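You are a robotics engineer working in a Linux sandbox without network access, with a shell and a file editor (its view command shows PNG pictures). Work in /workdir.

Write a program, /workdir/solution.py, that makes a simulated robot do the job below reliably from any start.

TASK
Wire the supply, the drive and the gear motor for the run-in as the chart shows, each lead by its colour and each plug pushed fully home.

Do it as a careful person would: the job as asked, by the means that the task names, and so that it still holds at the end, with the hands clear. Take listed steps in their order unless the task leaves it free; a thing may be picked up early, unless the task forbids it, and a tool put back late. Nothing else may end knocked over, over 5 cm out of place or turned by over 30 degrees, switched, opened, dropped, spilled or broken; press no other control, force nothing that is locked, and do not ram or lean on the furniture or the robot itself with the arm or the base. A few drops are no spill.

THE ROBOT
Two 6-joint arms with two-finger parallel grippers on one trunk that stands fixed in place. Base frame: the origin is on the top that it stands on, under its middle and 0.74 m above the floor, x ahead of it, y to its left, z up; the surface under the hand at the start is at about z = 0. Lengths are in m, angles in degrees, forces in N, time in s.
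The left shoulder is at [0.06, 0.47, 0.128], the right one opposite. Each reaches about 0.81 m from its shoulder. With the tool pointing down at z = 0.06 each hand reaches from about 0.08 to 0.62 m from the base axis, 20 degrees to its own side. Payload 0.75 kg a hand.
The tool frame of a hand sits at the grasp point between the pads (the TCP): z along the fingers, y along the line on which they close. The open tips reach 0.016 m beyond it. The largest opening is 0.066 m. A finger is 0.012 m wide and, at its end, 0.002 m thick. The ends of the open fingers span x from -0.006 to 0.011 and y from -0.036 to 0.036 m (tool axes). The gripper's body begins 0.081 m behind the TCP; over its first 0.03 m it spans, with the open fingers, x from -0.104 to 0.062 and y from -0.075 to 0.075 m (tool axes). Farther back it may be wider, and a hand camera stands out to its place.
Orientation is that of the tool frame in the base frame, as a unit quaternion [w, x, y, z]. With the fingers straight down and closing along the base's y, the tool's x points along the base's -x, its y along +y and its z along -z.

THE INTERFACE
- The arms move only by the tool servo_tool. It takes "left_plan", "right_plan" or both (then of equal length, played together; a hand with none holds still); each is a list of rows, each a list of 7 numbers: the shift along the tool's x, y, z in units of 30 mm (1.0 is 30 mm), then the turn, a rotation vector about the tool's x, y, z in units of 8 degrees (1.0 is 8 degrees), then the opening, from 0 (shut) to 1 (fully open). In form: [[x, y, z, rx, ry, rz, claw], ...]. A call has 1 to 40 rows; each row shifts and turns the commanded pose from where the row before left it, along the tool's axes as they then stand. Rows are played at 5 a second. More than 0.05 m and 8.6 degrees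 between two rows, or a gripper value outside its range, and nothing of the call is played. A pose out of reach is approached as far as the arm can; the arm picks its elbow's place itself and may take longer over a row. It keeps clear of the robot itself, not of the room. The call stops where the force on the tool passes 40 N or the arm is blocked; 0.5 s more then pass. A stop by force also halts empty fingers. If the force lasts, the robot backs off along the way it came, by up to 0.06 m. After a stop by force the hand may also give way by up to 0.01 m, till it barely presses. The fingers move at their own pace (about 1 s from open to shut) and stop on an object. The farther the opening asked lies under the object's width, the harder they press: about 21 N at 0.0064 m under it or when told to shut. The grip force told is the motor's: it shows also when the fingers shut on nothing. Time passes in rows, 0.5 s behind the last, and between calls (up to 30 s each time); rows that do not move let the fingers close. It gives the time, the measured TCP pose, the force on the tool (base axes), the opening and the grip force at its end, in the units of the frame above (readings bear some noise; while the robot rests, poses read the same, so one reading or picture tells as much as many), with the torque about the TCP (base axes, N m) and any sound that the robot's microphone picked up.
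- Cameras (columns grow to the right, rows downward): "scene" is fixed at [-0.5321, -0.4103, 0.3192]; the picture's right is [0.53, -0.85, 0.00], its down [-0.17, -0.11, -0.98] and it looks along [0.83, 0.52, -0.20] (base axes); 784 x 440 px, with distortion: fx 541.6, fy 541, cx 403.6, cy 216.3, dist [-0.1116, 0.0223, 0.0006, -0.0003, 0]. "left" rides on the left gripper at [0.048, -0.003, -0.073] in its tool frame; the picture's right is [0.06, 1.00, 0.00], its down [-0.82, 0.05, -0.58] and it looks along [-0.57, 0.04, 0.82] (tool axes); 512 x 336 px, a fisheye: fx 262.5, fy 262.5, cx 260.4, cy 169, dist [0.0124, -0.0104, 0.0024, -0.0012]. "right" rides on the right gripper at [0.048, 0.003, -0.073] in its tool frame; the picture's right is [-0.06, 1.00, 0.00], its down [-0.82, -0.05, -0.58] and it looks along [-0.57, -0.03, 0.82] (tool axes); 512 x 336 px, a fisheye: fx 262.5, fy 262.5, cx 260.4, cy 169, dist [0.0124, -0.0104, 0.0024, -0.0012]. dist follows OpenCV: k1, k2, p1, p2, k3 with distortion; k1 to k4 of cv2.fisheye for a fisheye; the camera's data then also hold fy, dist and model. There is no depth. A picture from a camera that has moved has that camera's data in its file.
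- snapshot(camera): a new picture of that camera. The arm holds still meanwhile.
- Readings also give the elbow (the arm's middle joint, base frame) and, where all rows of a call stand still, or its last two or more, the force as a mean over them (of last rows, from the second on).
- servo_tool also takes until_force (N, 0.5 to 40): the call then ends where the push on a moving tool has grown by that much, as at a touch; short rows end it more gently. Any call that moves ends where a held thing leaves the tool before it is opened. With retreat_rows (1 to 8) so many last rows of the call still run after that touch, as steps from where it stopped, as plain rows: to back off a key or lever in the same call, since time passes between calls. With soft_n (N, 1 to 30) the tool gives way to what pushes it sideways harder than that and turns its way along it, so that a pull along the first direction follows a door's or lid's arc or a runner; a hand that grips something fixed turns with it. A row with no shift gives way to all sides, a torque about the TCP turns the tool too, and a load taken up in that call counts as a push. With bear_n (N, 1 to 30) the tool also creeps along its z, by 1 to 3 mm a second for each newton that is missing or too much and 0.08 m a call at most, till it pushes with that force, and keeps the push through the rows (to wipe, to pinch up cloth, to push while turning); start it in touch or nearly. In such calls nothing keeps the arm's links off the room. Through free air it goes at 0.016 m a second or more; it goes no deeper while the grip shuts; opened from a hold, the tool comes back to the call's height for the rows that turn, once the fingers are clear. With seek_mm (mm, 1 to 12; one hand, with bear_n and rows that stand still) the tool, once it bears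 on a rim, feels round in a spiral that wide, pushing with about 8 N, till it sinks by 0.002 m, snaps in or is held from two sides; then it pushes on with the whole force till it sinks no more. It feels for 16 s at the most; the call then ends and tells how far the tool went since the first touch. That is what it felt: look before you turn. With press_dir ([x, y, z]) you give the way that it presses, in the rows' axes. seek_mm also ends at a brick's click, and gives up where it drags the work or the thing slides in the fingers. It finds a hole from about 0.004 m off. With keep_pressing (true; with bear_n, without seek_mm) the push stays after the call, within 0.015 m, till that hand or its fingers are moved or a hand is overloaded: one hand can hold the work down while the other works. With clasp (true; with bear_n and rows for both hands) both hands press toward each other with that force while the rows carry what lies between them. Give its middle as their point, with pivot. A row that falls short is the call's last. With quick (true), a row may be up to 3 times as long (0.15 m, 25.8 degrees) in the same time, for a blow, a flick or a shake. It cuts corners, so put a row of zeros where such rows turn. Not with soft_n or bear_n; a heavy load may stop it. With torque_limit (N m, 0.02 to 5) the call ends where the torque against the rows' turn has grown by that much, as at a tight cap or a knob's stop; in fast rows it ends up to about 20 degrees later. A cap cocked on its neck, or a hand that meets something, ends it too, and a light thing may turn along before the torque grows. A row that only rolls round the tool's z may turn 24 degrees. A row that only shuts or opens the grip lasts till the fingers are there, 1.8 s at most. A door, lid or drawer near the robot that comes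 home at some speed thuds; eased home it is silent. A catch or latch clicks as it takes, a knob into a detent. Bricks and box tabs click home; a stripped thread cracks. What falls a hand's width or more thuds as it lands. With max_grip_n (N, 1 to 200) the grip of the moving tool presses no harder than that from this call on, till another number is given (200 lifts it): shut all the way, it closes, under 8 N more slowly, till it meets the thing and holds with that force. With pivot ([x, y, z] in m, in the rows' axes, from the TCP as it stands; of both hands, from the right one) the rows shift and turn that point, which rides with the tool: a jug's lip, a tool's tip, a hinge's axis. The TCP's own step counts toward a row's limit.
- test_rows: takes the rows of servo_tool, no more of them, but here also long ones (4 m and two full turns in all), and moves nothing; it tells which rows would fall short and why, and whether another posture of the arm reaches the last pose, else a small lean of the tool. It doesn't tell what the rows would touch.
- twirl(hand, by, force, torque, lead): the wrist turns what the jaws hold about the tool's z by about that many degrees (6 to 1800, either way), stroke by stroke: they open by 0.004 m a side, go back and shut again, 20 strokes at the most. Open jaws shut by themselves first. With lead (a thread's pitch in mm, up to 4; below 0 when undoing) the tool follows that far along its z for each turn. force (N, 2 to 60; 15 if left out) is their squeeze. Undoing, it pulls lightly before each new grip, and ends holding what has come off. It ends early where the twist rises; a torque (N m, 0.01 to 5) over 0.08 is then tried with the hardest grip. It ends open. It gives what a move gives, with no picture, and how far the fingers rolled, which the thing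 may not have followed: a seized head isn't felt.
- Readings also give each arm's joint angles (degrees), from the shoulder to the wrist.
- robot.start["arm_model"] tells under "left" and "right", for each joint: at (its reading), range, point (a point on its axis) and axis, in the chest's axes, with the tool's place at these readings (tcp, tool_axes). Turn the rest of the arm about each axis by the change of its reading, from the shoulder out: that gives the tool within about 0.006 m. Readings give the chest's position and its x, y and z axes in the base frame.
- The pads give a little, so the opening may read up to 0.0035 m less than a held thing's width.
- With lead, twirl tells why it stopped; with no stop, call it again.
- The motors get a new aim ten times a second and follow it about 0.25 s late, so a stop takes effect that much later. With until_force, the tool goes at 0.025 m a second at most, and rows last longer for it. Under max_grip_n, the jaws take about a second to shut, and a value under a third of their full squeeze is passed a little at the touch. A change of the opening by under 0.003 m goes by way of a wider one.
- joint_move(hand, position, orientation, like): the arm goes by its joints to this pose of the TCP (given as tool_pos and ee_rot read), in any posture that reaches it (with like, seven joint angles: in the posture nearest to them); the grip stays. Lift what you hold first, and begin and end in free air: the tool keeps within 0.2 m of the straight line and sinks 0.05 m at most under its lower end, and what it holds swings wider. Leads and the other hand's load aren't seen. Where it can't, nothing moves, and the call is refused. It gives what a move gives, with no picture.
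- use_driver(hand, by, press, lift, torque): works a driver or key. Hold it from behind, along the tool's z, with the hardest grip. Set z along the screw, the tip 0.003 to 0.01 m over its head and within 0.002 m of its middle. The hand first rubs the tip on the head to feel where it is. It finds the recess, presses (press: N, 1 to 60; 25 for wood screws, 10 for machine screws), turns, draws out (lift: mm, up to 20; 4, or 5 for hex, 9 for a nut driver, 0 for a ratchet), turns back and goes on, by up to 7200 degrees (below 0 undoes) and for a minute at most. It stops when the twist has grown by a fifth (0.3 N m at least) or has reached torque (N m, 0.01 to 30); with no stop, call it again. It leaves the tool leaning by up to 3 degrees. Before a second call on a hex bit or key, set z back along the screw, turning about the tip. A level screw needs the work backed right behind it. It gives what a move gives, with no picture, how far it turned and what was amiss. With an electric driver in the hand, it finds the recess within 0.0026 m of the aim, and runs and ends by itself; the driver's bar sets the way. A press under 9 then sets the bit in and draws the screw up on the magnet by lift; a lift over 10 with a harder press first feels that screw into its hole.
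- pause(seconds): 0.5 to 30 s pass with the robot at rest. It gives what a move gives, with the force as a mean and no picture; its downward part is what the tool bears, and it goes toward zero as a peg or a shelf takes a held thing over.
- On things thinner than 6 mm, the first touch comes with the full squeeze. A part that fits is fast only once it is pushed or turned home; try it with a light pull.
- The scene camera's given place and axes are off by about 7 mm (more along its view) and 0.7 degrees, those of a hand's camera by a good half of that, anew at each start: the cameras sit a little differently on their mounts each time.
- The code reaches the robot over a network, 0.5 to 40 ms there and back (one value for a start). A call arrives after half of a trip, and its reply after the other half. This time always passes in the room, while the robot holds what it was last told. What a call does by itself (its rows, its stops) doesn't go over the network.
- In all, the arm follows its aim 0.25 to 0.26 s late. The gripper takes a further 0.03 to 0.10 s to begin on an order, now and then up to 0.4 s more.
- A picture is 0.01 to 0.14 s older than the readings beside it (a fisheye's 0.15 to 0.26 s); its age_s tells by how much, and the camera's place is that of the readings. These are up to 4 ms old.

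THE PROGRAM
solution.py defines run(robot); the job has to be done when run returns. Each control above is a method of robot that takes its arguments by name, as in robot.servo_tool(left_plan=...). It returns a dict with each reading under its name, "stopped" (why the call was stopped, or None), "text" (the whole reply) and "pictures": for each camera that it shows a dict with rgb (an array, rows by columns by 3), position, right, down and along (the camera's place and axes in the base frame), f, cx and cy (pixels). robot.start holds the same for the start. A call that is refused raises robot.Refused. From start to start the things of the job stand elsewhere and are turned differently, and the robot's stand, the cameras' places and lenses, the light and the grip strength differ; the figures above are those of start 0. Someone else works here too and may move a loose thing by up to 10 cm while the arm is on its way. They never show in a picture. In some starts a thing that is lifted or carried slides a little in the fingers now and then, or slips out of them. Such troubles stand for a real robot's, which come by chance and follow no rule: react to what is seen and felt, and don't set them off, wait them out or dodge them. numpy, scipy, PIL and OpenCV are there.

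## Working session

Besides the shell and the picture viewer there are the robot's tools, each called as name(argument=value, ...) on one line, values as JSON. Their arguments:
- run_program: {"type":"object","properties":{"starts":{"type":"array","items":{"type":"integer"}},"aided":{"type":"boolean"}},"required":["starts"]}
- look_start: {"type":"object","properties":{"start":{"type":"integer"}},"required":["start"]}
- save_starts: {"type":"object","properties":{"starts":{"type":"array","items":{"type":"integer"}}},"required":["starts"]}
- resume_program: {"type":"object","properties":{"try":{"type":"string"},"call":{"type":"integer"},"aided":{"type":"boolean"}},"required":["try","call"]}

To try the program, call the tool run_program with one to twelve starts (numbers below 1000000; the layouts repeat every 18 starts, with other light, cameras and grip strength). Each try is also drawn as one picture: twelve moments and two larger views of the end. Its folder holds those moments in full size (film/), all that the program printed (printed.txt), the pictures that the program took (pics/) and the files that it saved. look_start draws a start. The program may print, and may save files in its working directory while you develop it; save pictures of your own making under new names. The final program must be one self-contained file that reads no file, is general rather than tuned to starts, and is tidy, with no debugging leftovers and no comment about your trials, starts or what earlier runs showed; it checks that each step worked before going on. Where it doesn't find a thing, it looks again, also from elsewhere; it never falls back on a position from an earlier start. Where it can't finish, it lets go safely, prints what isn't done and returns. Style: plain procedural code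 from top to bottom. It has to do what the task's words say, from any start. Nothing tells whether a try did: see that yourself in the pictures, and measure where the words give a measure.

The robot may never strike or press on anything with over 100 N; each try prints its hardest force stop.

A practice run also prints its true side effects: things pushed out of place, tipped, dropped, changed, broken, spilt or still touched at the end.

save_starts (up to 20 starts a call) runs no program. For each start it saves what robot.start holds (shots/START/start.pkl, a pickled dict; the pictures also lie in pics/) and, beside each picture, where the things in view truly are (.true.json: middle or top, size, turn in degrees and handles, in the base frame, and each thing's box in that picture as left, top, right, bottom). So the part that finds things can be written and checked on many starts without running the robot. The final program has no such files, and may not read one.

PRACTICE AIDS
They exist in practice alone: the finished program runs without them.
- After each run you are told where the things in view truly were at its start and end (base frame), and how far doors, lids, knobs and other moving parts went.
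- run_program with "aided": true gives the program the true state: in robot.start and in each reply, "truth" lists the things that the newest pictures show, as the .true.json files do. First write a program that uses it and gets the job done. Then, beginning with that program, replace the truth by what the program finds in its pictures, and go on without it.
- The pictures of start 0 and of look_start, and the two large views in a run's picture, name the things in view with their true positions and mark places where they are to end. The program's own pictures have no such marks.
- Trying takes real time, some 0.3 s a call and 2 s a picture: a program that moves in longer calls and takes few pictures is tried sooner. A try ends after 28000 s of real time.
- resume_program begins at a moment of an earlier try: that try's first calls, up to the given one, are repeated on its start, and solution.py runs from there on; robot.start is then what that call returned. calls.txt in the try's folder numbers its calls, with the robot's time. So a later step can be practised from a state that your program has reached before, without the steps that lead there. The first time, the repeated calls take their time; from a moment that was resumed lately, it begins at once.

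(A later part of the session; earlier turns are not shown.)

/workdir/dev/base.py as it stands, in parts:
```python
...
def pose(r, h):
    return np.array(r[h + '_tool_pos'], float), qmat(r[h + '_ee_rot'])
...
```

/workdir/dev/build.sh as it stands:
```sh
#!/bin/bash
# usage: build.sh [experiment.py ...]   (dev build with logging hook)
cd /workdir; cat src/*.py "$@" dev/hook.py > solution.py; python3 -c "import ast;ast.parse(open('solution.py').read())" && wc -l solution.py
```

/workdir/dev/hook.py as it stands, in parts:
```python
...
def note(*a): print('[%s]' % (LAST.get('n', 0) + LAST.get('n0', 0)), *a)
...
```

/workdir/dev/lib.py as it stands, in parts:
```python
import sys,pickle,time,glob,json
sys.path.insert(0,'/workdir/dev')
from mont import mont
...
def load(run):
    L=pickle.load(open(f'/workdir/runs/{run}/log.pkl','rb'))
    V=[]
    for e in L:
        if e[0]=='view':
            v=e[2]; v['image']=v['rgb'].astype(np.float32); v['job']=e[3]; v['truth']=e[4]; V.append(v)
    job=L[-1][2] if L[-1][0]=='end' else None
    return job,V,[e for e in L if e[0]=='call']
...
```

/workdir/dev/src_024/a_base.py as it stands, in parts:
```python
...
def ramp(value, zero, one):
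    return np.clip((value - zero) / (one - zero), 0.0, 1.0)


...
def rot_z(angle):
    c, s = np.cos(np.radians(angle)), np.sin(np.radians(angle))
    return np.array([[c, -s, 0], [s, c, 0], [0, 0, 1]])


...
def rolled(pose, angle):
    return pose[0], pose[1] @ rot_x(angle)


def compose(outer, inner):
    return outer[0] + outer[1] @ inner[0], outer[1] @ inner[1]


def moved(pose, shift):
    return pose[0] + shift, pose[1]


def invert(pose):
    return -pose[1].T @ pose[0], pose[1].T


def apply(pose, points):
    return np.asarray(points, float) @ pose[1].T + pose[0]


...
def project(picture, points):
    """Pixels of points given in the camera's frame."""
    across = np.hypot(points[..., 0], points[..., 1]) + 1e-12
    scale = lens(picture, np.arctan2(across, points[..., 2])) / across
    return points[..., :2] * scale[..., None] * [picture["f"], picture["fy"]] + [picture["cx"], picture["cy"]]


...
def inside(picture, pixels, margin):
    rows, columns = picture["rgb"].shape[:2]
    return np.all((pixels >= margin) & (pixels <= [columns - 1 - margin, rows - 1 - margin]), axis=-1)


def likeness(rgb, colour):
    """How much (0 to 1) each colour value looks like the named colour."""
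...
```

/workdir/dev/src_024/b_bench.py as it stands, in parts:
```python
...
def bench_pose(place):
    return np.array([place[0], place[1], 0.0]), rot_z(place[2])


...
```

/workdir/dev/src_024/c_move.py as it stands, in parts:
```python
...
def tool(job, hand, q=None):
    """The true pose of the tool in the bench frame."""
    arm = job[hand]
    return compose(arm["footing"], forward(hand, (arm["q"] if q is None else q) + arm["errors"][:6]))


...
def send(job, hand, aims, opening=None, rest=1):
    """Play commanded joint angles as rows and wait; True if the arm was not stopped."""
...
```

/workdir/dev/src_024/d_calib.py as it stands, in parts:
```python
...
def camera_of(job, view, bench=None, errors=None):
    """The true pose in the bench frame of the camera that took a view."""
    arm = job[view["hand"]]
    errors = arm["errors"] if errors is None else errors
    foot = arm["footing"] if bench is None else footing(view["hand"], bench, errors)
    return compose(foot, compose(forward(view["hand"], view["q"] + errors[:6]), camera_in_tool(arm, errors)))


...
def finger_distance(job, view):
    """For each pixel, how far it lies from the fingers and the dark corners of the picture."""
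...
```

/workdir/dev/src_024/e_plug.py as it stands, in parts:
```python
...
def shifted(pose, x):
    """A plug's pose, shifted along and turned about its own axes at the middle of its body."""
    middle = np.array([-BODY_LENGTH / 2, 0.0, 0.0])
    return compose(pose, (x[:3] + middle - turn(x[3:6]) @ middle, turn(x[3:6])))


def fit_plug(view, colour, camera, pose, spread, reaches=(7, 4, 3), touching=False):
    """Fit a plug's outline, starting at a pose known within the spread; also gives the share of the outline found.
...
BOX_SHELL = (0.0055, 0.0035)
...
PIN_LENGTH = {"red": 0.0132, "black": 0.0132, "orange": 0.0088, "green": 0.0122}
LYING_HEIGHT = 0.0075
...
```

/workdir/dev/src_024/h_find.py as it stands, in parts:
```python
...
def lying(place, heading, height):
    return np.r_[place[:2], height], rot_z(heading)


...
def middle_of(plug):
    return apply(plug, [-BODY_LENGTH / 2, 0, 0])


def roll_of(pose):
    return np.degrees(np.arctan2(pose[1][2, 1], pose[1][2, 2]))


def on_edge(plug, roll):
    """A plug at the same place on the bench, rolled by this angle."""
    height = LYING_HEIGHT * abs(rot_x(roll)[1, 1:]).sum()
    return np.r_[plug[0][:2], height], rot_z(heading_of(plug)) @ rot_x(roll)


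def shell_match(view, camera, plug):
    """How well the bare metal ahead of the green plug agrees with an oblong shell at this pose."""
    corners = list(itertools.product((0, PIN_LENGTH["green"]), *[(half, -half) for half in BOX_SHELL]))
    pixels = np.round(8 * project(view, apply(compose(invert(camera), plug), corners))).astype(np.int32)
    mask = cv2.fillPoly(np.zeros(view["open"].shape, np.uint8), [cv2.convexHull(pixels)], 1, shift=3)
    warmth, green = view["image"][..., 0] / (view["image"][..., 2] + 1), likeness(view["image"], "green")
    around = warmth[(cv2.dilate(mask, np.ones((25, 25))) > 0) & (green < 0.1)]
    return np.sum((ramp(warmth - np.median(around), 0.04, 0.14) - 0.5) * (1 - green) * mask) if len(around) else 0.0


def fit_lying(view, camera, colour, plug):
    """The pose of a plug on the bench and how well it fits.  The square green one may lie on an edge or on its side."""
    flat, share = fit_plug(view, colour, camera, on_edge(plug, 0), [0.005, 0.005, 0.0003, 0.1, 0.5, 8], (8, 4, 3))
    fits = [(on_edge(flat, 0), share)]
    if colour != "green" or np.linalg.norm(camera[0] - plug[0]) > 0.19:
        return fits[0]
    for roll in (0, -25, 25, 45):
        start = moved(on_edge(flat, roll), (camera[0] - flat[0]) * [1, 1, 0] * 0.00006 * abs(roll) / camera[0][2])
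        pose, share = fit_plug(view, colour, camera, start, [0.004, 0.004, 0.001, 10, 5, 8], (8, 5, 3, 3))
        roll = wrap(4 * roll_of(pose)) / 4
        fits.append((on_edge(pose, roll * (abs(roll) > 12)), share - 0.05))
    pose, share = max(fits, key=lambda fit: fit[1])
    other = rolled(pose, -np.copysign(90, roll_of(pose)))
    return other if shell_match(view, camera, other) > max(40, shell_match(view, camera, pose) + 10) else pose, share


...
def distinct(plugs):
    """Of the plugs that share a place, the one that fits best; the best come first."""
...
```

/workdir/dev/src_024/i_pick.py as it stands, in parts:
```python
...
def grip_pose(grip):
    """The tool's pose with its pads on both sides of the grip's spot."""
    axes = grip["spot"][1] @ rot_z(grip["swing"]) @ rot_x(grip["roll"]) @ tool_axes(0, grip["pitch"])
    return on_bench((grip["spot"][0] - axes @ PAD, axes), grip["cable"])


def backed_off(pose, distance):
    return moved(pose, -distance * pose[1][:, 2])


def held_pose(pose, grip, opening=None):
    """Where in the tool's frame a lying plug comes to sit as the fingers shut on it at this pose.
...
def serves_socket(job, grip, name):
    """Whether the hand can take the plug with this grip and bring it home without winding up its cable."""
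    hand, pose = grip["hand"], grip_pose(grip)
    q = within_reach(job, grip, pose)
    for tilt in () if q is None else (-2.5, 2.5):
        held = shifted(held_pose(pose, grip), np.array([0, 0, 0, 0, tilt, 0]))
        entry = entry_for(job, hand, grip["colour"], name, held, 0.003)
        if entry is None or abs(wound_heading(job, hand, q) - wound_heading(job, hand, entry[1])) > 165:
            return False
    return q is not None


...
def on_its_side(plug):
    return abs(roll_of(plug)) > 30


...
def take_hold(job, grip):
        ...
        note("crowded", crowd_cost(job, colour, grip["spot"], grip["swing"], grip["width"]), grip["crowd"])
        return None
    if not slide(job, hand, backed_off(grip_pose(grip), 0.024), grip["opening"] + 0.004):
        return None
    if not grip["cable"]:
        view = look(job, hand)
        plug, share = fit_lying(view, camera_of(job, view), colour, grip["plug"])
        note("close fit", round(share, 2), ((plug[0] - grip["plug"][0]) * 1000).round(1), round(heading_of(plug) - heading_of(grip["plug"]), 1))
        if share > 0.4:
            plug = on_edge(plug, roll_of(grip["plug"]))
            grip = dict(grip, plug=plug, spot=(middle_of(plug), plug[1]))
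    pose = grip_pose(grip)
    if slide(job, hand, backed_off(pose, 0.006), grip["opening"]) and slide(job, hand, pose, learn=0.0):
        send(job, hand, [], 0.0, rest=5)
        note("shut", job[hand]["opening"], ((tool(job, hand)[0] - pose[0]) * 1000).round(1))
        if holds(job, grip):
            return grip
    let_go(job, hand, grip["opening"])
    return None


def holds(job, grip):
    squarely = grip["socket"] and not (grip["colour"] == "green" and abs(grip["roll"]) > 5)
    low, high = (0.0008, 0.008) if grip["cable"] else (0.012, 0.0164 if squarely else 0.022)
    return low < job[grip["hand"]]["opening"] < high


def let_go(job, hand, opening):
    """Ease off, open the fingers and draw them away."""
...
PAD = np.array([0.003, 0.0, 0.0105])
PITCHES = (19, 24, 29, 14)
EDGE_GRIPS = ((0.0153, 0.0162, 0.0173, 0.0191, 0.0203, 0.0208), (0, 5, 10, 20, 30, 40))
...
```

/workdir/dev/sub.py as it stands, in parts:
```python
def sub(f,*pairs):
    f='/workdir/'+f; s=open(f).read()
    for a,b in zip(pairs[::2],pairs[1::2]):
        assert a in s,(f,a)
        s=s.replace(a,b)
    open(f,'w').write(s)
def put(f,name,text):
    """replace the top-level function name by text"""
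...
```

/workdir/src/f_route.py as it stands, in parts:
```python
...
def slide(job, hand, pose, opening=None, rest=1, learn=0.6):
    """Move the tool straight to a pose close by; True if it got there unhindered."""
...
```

View /workdir/v/h.png

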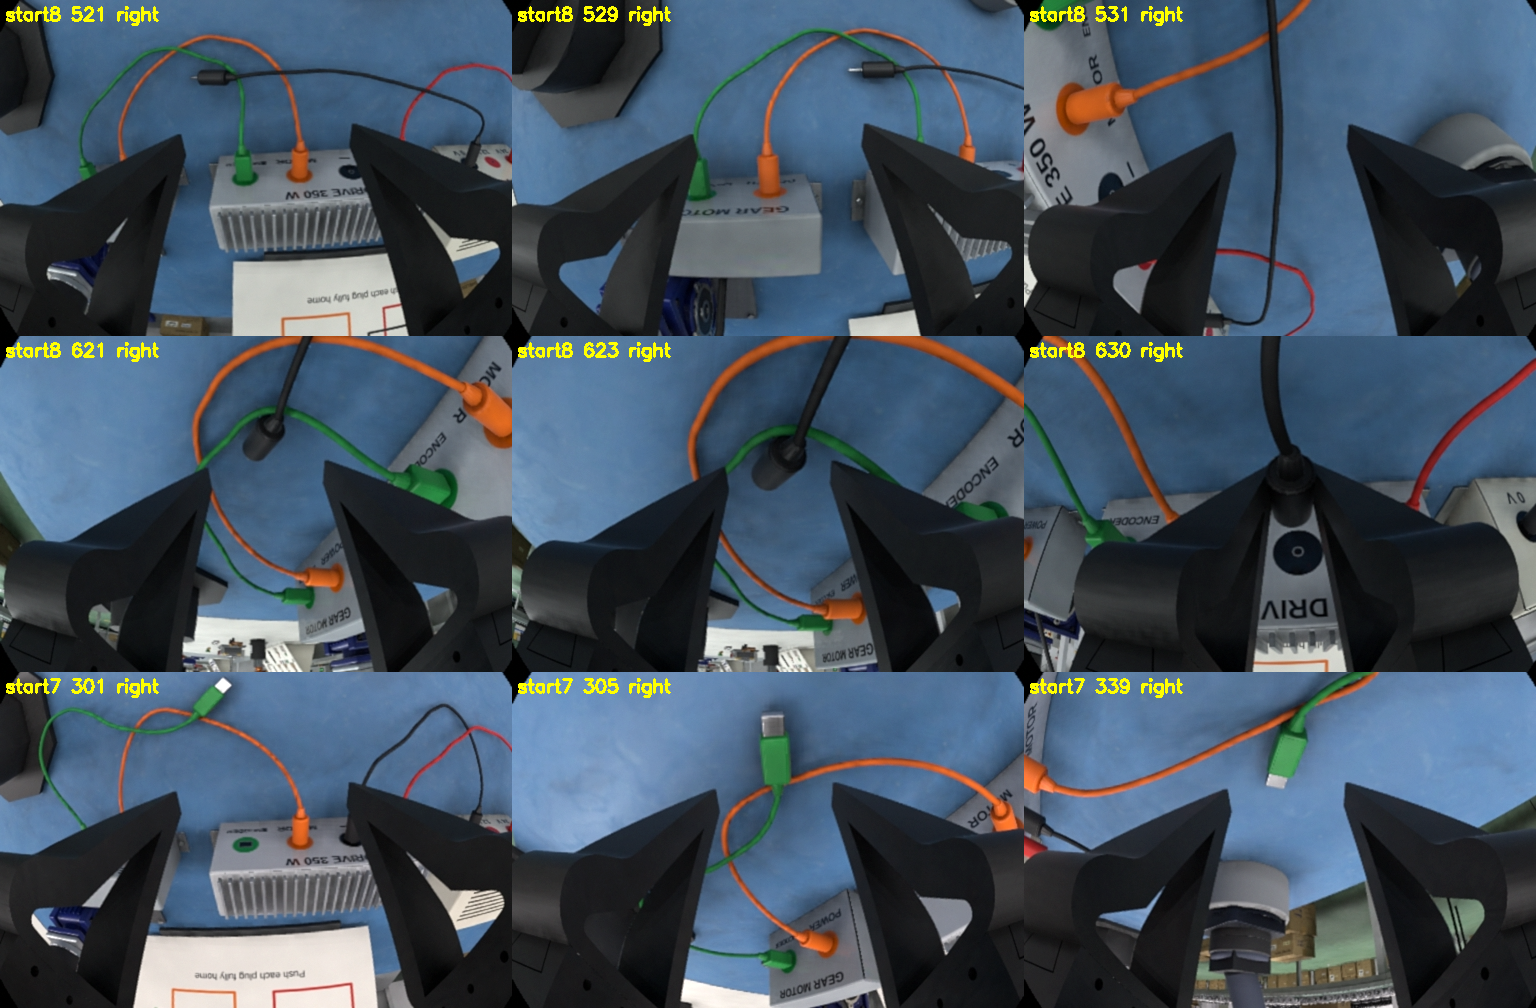

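```bash
cd /workdir; export OMP_NUM_THREADS=1; cat dev/sub.py; cat > /tmp/e.py <<'E'
import sys; sys.path.insert(0,'/workdir/dev')
from sub import *
put('src/h_find.py','shell_match','''def shell_match(view, camera, plug):
    """How well the bare metal ahead of the green plug agrees with an oblong shell at this pose."""
    corners = list(itertools.product((0, PIN_LENGTH["green"]), *[(half, -half) for half in BOX_SHELL]))
    pixels = np.round(8 * project(view, apply(compose(invert(camera), plug), corners))).astype(np.int32)
    mask = cv2.fillPoly(np.zeros(view["open"].shape, np.uint8), [cv2.convexHull(pixels)], 1, shift=3)
    warmth = view["image"][..., 0] / (view["image"][..., 2] + 1)
    bare = 1 - ndimage.maximum_filter(np.maximum(likeness(view["image"], "green"), ramp(warmth, 1.2, 1.4)), 3)
    around = warmth[(cv2.dilate(mask, np.ones((25, 25))) > 0) & (bare > 0.9)]
    return np.sum((ramp(warmth - np.median(around), 0.04, 0.14) - 0.5) * bare * mask) if len(around) else 0.0
''')
E
python3 /tmp/e.py; cat > /tmp/sh.py <<'E'
import sys; sys.path.insert(0,'/workdir/dev')
from lib import *
for run in sys.argv[1].split(','):
    job,V,C=load(run)
    for v in V:
        j=v['job']; cam=camera_of(j,v); v['open']=finger_distance(j,v)
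        for t in v['truth'] or []:
            if t['name']=='green plug':
                p=apply(invert(bench_pose(j['bench'])),t['centre'])
                if np.linalg.norm(p-cam[0])<0.185 and p[2]<0.012 and inside(v,project(v,apply(invert(cam),p)),20):
                    best=None
                    for h in (t['yaw']+90-j['bench'][2],t['yaw']-90-j['bench'][2]):
                        pl,sh=fit_plug(v,'green',cam,lying(p+rot_z(h)[:,0]*0.014,h,LYING_HEIGHT),[0.005, 0.005, 0.0003, 0.1, 0.5, 8], (8, 4, 3))
                        if best is None or sh>best[1]: best=(pl,sh)
                    pl=on_edge(best[0],0)
                    if best[1]<0.6: continue
                    f,s=fit_lying(v,cam,'green',pl)
                    print(run,v['n'],'d %.3f'%np.linalg.norm(p-cam[0]),'share %.2f'%best[1],'flat %.0f side %.0f'%(shell_match(v,cam,pl),shell_match(v,cam,rolled(pl,90))),'-> roll %.0f'%roll_of(f), t['size'])
E
timeout 500 python3 /tmp/sh.py 024_start6,024_start7,024_start8,024_start9,022_start15,022_start2
```

```text
def sub(f,*pairs):
    f='/workdir/'+f; s=open(f).read()
    for a,b in zip(pairs[::2],pairs[1::2]):
        assert a in s,(f,a)
        s=s.replace(a,b)
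    open(f,'w').write(s)
def put(f,name,text):
    """replace the top-level function name by text"""
    import re
    f='/workdir/'+f; s=open(f).read()
    a=s.index('def %s('%name); m=re.search(r'\n\n\n(?=\S)',s[a:]); b=a+m.start() if m else len(s.rstrip('\n'))
    text=text.strip('\n')
    s=s[:a]+text+s[b:] if text else s[:a]+s[b+3:]
    open(f,'w').write(s)
024_start6 13 d 0.177 share 0.84 flat 112 side 91 -> roll 21 [0.016, 0.015, 0.053]
024_start6 38 d 0.159 share 0.81 flat 168 side 118 -> roll 0 [0.016, 0.015, 0.053]
024_start6 116 d 0.165 share 0.73 flat 109 side 108 -> roll -29 [0.016, 0.015, 0.053]
024_start6 118 d 0.135 share 0.72 flat 123 side 121 -> roll 0 [0.016, 0.015, 0.053]
024_start6 251 d 0.174 share 0.91 flat 14 side 2 -> roll 0 [0.016, 0.015, 0.053]
024_start6 253 d 0.156 share 0.82 flat 41 side 24 -> roll 0 [0.016, 0.015, 0.053]
024_start6 255 d 0.122 share 0.70 flat 23 side 1 -> roll 0 [0.016, 0.015, 0.053]
024_start6 305 d 0.161 share 1.00 flat 122 side 71 -> roll 0 [0.016, 0.015, 0.053]
024_start6 307 d 0.128 share 0.95 flat 154 side 83 -> roll 0 [0.016, 0.015, 0.053]
024_start6 320 d 0.159 share 0.95 flat 98 side 60 -> roll 0 [0.016, 0.015, 0.053]
024_start6 322 d 0.126 share 0.68 flat 102 side 73 -> roll 0 [0.016, 0.015, 0.053]
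024_start7 96 d 0.152 share 0.94 flat 143 side 100 -> roll 0 [0.016, 0.015, 0.053]
024_start7 98 d 0.119 share 0.85 flat 227 side 155 -> roll 0 [0.016, 0.015, 0.053]
024_start7 169 d 0.173 share 0.97 flat -122 side -127 -> roll 0 [0.016, 0.015, 0.053]
024_start7 178 d 0.125 share 0.72 flat 107 side 163 -> roll -90 [0.016, 0.015, 0.053]
024_start7 251 d 0.142 share 0.96 flat 66 side 93 -> roll -90 [0.016, 0.015, 0.053]
024_start7 272 d 0.154 share 0.96 flat 102 side 59 -> roll 0 [0.016, 0.015, 0.053]
024_start7 274 d 0.118 share 0.93 flat 146 side 82 -> roll 0 [0.016, 0.015, 0.053]
024_start7 305 d 0.152 share 0.86 flat 211 side 145 -> roll 0 [0.016, 0.015, 0.053]
024_start7 316 d 0.169 share 0.83 flat 16 side 2 -> roll 0 [0.016, 0.015, 0.053]
024_start7 318 d 0.145 share 0.99 flat 239 side 168 -> roll 0 [0.016, 0.015, 0.053]
024_start7 339 d 0.152 share 0.93 flat 113 side 78 -> roll 0 [0.016, 0.015, 0.053]
024_start7 341 d 0.117 share 0.94 flat 150 side 93 -> roll 0 [0.016, 0.015, 0.053]
024_start8 38 d 0.152 share 0.83 flat 104 side 65 -> roll 0 [0.016, 0.015, 0.053]
024_start8 40 d 0.119 share 0.97 flat 141 side 87 -> roll 0 [0.016, 0.015, 0.053]
024_start8 67 d 0.154 share 0.97 flat 66 side 68 -> roll 0 [0.016, 0.015, 0.053]
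024_start8 69 d 0.121 share 1.00 flat 75 side 90 -> roll -90 [0.016, 0.015, 0.053]
024_start8 281 d 0.185 share 0.85 flat 143 side 146 -> roll -71 [0.016, 0.015, 0.053]
024_start8 303 d 0.155 share 0.91 flat 62 side 70 -> roll 0 [0.016, 0.015, 0.053]
024_start8 305 d 0.168 share 0.90 flat -9 side 13 -> roll 0 [0.016, 0.015, 0.053]
024_start8 361 d 0.135 share 0.64 flat 182 side 156 -> roll 0 [0.016, 0.015, 0.053]
024_start8 408 d 0.155 share 0.87 flat 96 side 59 -> roll 0 [0.016, 0.015, 0.053]
024_start8 410 d 0.122 share 0.89 flat 114 side 52 -> roll 0 [0.016, 0.015, 0.053]
024_start9 39 d 0.163 share 0.90 flat 86 side 61 -> roll 0 [0.016, 0.015, 0.053]
024_start9 41 d 0.129 share 0.78 flat 99 side 63 -> roll 0 [0.016, 0.015, 0.053]
024_start9 74 d 0.135 share 0.72 flat -77 side -41 -> roll 0 [0.016, 0.015, 0.053]
024_start9 76 d 0.100 share 0.75 flat 90 side 72 -> roll -90 [0.016, 0.015, 0.053]
024_start9 104 d 0.151 share 0.97 flat 106 side 58 -> roll 0 [0.016, 0.015, 0.053]
024_start9 106 d 0.115 share 0.94 flat 133 side 66 -> roll 0 [0.016, 0.015, 0.053]
024_start9 153 d 0.113 share 0.78 flat 99 side 55 -> roll 0 [0.016, 0.015, 0.053]
022_start15 11 d 0.161 share 1.00 flat 62 side 67 -> roll 0 [0.016, 0.015, 0.053]
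022_start15 28 d 0.180 share 0.91 flat 34 side 28 -> roll 0 [0.016, 0.015, 0.053]
022_start15 87 d 0.176 share 0.64 flat -176 side -202 -> roll 0 [0.016, 0.015, 0.053]
022_start15 94 d 0.144 share 0.78 flat 0 side 0 -> roll 0 [0.016, 0.015, 0.053]
022_start15 156 d 0.158 share 0.92 flat 32 side 27 -> roll 0 [0.016, 0.015, 0.053]
022_start15 177 d 0.151 share 0.85 flat 102 side 63 -> roll 0 [0.016, 0.015, 0.053]
022_start15 179 d 0.116 share 0.84 flat 141 side 92 -> roll 0 [0.016, 0.015, 0.053]
022_start15 210 d 0.149 share 0.99 flat 92 side 114 -> roll -90 [0.016, 0.015, 0.053]
022_start15 214 d 0.143 share 0.99 flat 96 side 116 -> roll -90 [0.016, 0.015, 0.053]
022_start15 220 d 0.145 share 0.99 flat 86 side 106 -> roll -90 [0.016, 0.015, 0.053]
022_start15 222 d 0.111 share 0.90 flat 112 side 152 -> roll -90 [0.016, 0.015, 0.053]
022_start15 252 d 0.147 share 0.93 flat 71 side 85 -> roll -90 [0.016, 0.015, 0.053]
022_start15 276 d 0.168 share 0.98 flat -12 side -11 -> roll 0 [0.016, 0.015, 0.053]
022_start15 278 d 0.136 share 0.66 flat -40 side -34 -> roll 0 [0.016, 0.015, 0.053]
022_start15 350 d 0.145 share 0.88 flat 67 side 93 -> roll -90 [0.016, 0.015, 0.053]
022_start15 352 d 0.115 share 0.85 flat 67 side 105 -> roll -90 [0.016, 0.015, 0.053]
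022_start15 411 d 0.181 share 0.84 flat -34 side -25 -> roll 0 [0.016, 0.015, 0.053]
022_start15 439 d 0.144 share 0.97 flat 74 side 90 -> roll -90 [0.016, 0.015, 0.053]
022_start15 441 d 0.111 share 0.72 flat 90 side 114 -> roll -90 [0.016, 0.015, 0.053]
022_start2 38 d 0.160 share 0.97 flat 112 side 70 -> roll 0 [0.016, 0.015, 0.053]
022_start2 40 d 0.123 share 0.96 flat 152 side 93 -> roll 0 [0.016, 0.015, 0.053]
022_start2 90 d 0.148 share 0.76 flat 18 side 20 -> roll 0 [0.016, 0.015, 0.053]
022_start2 317 d 0.161 share 1.00 flat 75 side 37 -> roll 0 [0.016, 0.015, 0.053]
022_start2 319 d 0.126 share 0.95 flat 87 side 37 -> roll 0 [0.016, 0.015, 0.053]
022_start2 319 d 0.177 share 0.97 flat -207 side -217 -> roll 0 [0.016, 0.015, 0.053]
```

```bash
cd /workdir; export OMP_NUM_THREADS=1; cat > /tmp/e.py <<'E'
import sys; sys.path.insert(0,'/workdir/dev')
from sub import *
sub('src/h_find.py','''    other = rolled(pose, -np.copysign(90, roll_of(pose)))
    return other if shell_match(view, camera, other) > max(40, shell_match(view, camera, pose) + 10) else pose, share
''','''    other, sight = rolled(pose, -np.copysign(90, roll_of(pose))), apply(invert(on_edge(pose, 0)), camera[0])
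    from_above = abs(sight[1]) < 0.45 * sight[2] and inside(view, project(view, apply(invert(camera), pose[0])), 25)
    return other if from_above and shell_match(view, camera, other) > max(40, 0.92 * shell_match(view, camera, pose)) else pose, share
''')
sub('src/i_pick.py','''    for tilt in () if q is None else (-2.5, 2.5):
        held = shifted(held_pose(pose, grip), np.array([0, 0, 0, 0, tilt, 0]))
''','''    for tilt, opening in () if q is None else ((-2.5, 0.0), (2.5, 0.0), (0.0, None)):
        held = shifted(held_pose(pose, grip, opening), np.array([0, 0, 0, 0, tilt, 0]))
''','''        if share > 0.4:
            plug = on_edge(plug, roll_of(grip["plug"]))
            grip = dict(grip, plug=plug, spot=(middle_of(plug), plug[1]))
    pose = grip_pose(grip)
    if slide(job, hand, backed_off(pose, 0.006), grip["opening"]) and slide(job, hand, pose, learn=0.0):
        send(job, hand, [], 0.0, rest=5)
        note("shut", job[hand]["opening"], ((tool(job, hand)[0] - pose[0]) * 1000).round(1))
        if holds(job, grip):
            return grip
    let_go(job, hand, grip["opening"])
    return None
''','''        if share > 0.7 and on_its_side(plug):
            job["lying"][colour] = distinct([(plug, 1.1)] + job["lying"][colour])
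            return None
        if share > 0.4:
            plug = on_edge(plug, roll_of(grip["plug"]))
            grip = dict(grip, plug=plug, spot=(middle_of(plug), plug[1]))
    if slide(job, hand, backed_off(grip_pose(grip), 0.006), grip["opening"]) and shut_on(job, grip):
        return grip
    let_go(job, hand, grip["opening"])
    return None


def shut_on(job, grip):
    """Shut the fingers at the bench, or ever higher for a cable that hangs in the air; True if they hold."""
    hand = grip["hand"]
    for rise in (0.0, 0.014, 0.028, 0.042) if grip["cable"] else (0.0,):
        if not slide(job, hand, moved(grip_pose(grip), [0, 0, rise]), 0.016 if rise else None, rest=3 if rise else 1, learn=0.0):
            break
        send(job, hand, [], 0.0, rest=5)
        note("shut", rise, job[hand]["opening"], ((tool(job, hand)[0] - grip_pose(grip)[0]) * 1000).round(1))
        if job[hand]["opening"] > 0.0008:
            return holds(job, grip)
    return False
''')
E
python3 /tmp/e.py; cat dev/plan_test.py; ls shots/0 shots/0/pics
```

```text
import sys; sys.path.insert(0,'/workdir/dev')
from lib import *
L=pickle.load(open('/workdir/dev/layouts.pkl','rb'))
def make(s):
    b,P=L[s]; b2=b.copy()
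    if s!=11: b2[0]=0.235; b2[2]=0
    job=pickle.load(open('/workdir/runs/021_start1/check35.pkl','rb')); job['expected']={}; job['steps']=0
    for h in HANDS: job[h]['errors']*=0; job[h]['q']=raised_posture(h,np.zeros(6),0.32)
    assume_bench(job,b2)
    for c in COLOURS:
        forget(job,c); ends=[]
        for p,h in P[c]:
            p=apply(invert(bench_pose(b2)),apply(bench_pose(b),p)); ends.append(p)
        for (p0,h),p,o in zip(P[c],ends,ends[::-1]):
            if rot_z(h)[:,0]@(p-o)<0: h+=180
            job['lying'][c].append((lying(p+rot_z(h)[:,0]*0.014,h,LYING_HEIGHT),0.9))
        draw(job,c,ends)
    return job
def draw(job,c,ends):
    cell=lambda p:tuple(np.round((p[1::-1]-MAP_GRID[0,0,1::-1])/MAP_CELL).astype(int).tolist())
    cv2.line(job['map'][c],cell(ends[0]),cell(ends[1]),1,2)
    for p,_ in job['lying'][c]: cv2.line(job['map'][c],cell(p[0]),cell(apply(p,[-0.03,0,0])),1,7)
if __name__=='__main__':
  carry=lambda job,hand,held,goal: True
  import lib; lib.carry=carry; lib.note=lambda *a: print('        ',*a)
  for s in eval(sys.argv[1]):
    job=make(s); print('--- layout',s)
    for step in range(20):
        if not unfinished(job): break
        colour=min(unfinished(job),key=lambda e:reluctance(job,e))
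        in_way=[o for o,a in hindrances(job,colour).items() if a>0.7 and job['setbacks'][o]<2]
        if in_way and len(open_sockets(job,colour))==2: colour=in_way[0]; g=shifting_grip(job,colour); print('   (in way)',end='')
        else: g=plugging_grip(job,colour) or shifting_grip(job,colour)
        if g is None: print('   NO GRIP',colour); job['setbacks'][colour]+=1; continue
        print('  ',*show_grip(g)); h=g['hand']
        others=[p for p in free_plugs(job,colour) if p is not g['plug']]
        pose=grip_pose(g)
        if g['socket'] is None:
            rest=resting_pose(job,g); plug=g['plug'][0],rot_z(wrap(2*g['swing'])/2)@g['plug'][1]
            new=on_edge(compose(compose(rest,invert(pose)),plug),0); print('         lay',middle_of(new)[:2],round(heading_of(new)))
            forget(job,colour); job['lying'][colour]=[(new,1)]+[(o,1) for o in others]; job['setbacks'][colour]+=1
            if others: draw(job,colour,[new[0],others[0][0]])
        else:
            if others:
                job[h]['q']=joints_for(job,h,backed_off(pose,0.06)); pull_through(job,g,held_pose(pose,g),middle_of(others[0])); job[h]['q']=raised_posture(h,np.zeros(6),0.32)
                e=job['expected'].get(colour,middle_of(others[0])); sd=-np.sign(SOCKETS[g['socket']][1])
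            forget(job,colour); job['plugged'].append(g['socket'])
            if others: job['lying'][colour]=[(lying(e+rot_z(sd*85)[:,0]*0.015,sd*85,LYING_HEIGHT),1)]
shots/0:
pics
start.pkl

shots/0/pics:
000_left.json
000_left.png
000_left.true.json
000_right.json
000_right.png
000_right.true.json
000_scene.json
000_scene.png
000_scene.true.json
```

View /workdir/start0/pics/000_scene.png

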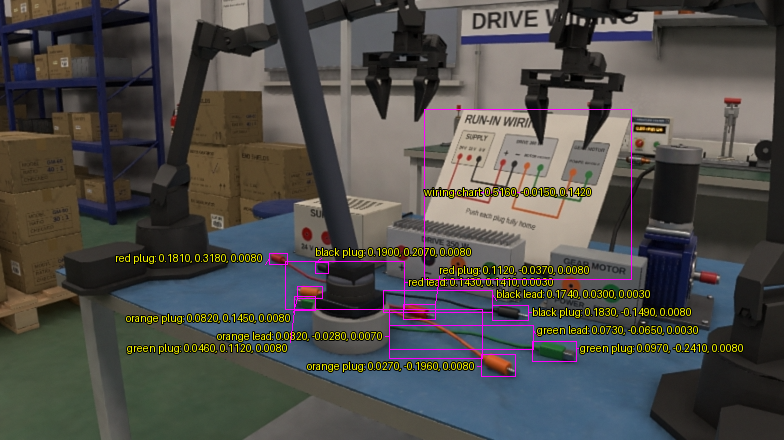

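```bash
cd /workdir; export OMP_NUM_THREADS=1; timeout 550 python3 dev/plan_test.py "[6,7,10,12,13,14,16,17]" | grep -v "pull\|lay " | grep "green\|layout\|NO" | cut -c1-140; dev/build.sh; cp -r src dev/src_025
```

```text
--- layout 6
   right green motor ENCODER body [-0.211 -0.217] -97 s/p/r 16 29 -11  open 0.036 cost 2.8
   right green ENCODER body [-0.166 -0.122] 85 s/p/r 0 19 0  open 0.031 cost 0.0
--- layout 7
   right green motor ENCODER body [-0.203 -0.125] -93 s/p/r 16 29 -11  open 0.036 cost 2.8
   right green ENCODER body [-0.184 -0.072] 85 s/p/r 0 19 0  open 0.031 cost 0.0
--- layout 10
   right green motor ENCODER body [-0.173 -0.119] -90 s/p/r 0 29 -11  open 0.031 cost 1.8
   right green ENCODER body [-0.133 -0.085] 85 s/p/r 0 19 0  open 0.031 cost 0.0
--- layout 12
   right green motor ENCODER body [-0.148 -0.218] -86 s/p/r 0 29 -5  open 0.031 cost 0.9
   right green ENCODER body [-0.139 -0.09 ] 85 s/p/r 0 19 0  open 0.031 cost 0.0
--- layout 13
   right green motor ENCODER body [-0.167 -0.144] -84 s/p/r 8 29 -5  open 0.033 cost 1.5
   right green ENCODER body [-0.149 -0.079] 85 s/p/r 0 19 0  open 0.031 cost 0.0
--- layout 14
   right green motor ENCODER body [-0.172 -0.204] -85 s/p/r 8 29 -5  open 0.033 cost 1.5
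   right green ENCODER body [-0.15 -0.1 ] 85 s/p/r 0 19 0  open 0.031 cost 0.0
--- layout 16
   right green None cable [-0.086 -0.252] 90 s/p/r 0 0 0  open 0.020 cost 3.6
   right green motor ENCODER body [-0.1  -0.24] -90 s/p/r 0 29 0  open 0.031 cost 0.5
   right green ENCODER body [-0.075 -0.126] 85 s/p/r 0 19 0  open 0.031 cost 0.0
--- layout 17
   right green motor ENCODER body [-0.194 -0.28 ] -94 s/p/r 8 29 -11  open 0.033 cost 2.3
   right green ENCODER body [-0.168  0.077] 85 s/p/r -8 14 11  open 0.033 cost 3.0
1842 solution.py
```

```bash
cd /workdir; export OMP_NUM_THREADS=1; sed -i 's/^PITCHES = (19, 24, 29, 14)/PITCHES = (19, 25, 30, 14)/' src/i_pick.py; timeout 550 python3 dev/plan_test.py "[6,10,12,17]" | grep -v "pull\|lay " | grep "green\|layout\|NO" | cut -c1-140; dev/build.sh; cp src/* dev/src_025/
```

```text
--- layout 6
   right green motor ENCODER body [-0.211 -0.217] -97 s/p/r 16 25 -11  open 0.036 cost 2.6
   right green ENCODER body [-0.166 -0.122] 85 s/p/r 0 19 0  open 0.031 cost 0.0
--- layout 10
   right green motor ENCODER body [-0.173 -0.119] -90 s/p/r 0 25 -11  open 0.031 cost 1.6
   right green ENCODER body [-0.133 -0.085] 85 s/p/r 0 19 0  open 0.031 cost 0.0
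--- layout 12
   right green motor ENCODER body [-0.148 -0.218] -86 s/p/r 0 25 -5  open 0.031 cost 0.7
   right green ENCODER body [-0.139 -0.09 ] 85 s/p/r 0 19 0  open 0.031 cost 0.0
--- layout 17
   right green motor ENCODER body [-0.194 -0.28 ] -94 s/p/r 8 25 -11  open 0.033 cost 2.1
   right green ENCODER body [-0.168  0.077] 85 s/p/r -8 14 11  open 0.033 cost 3.0
1842 solution.py
```

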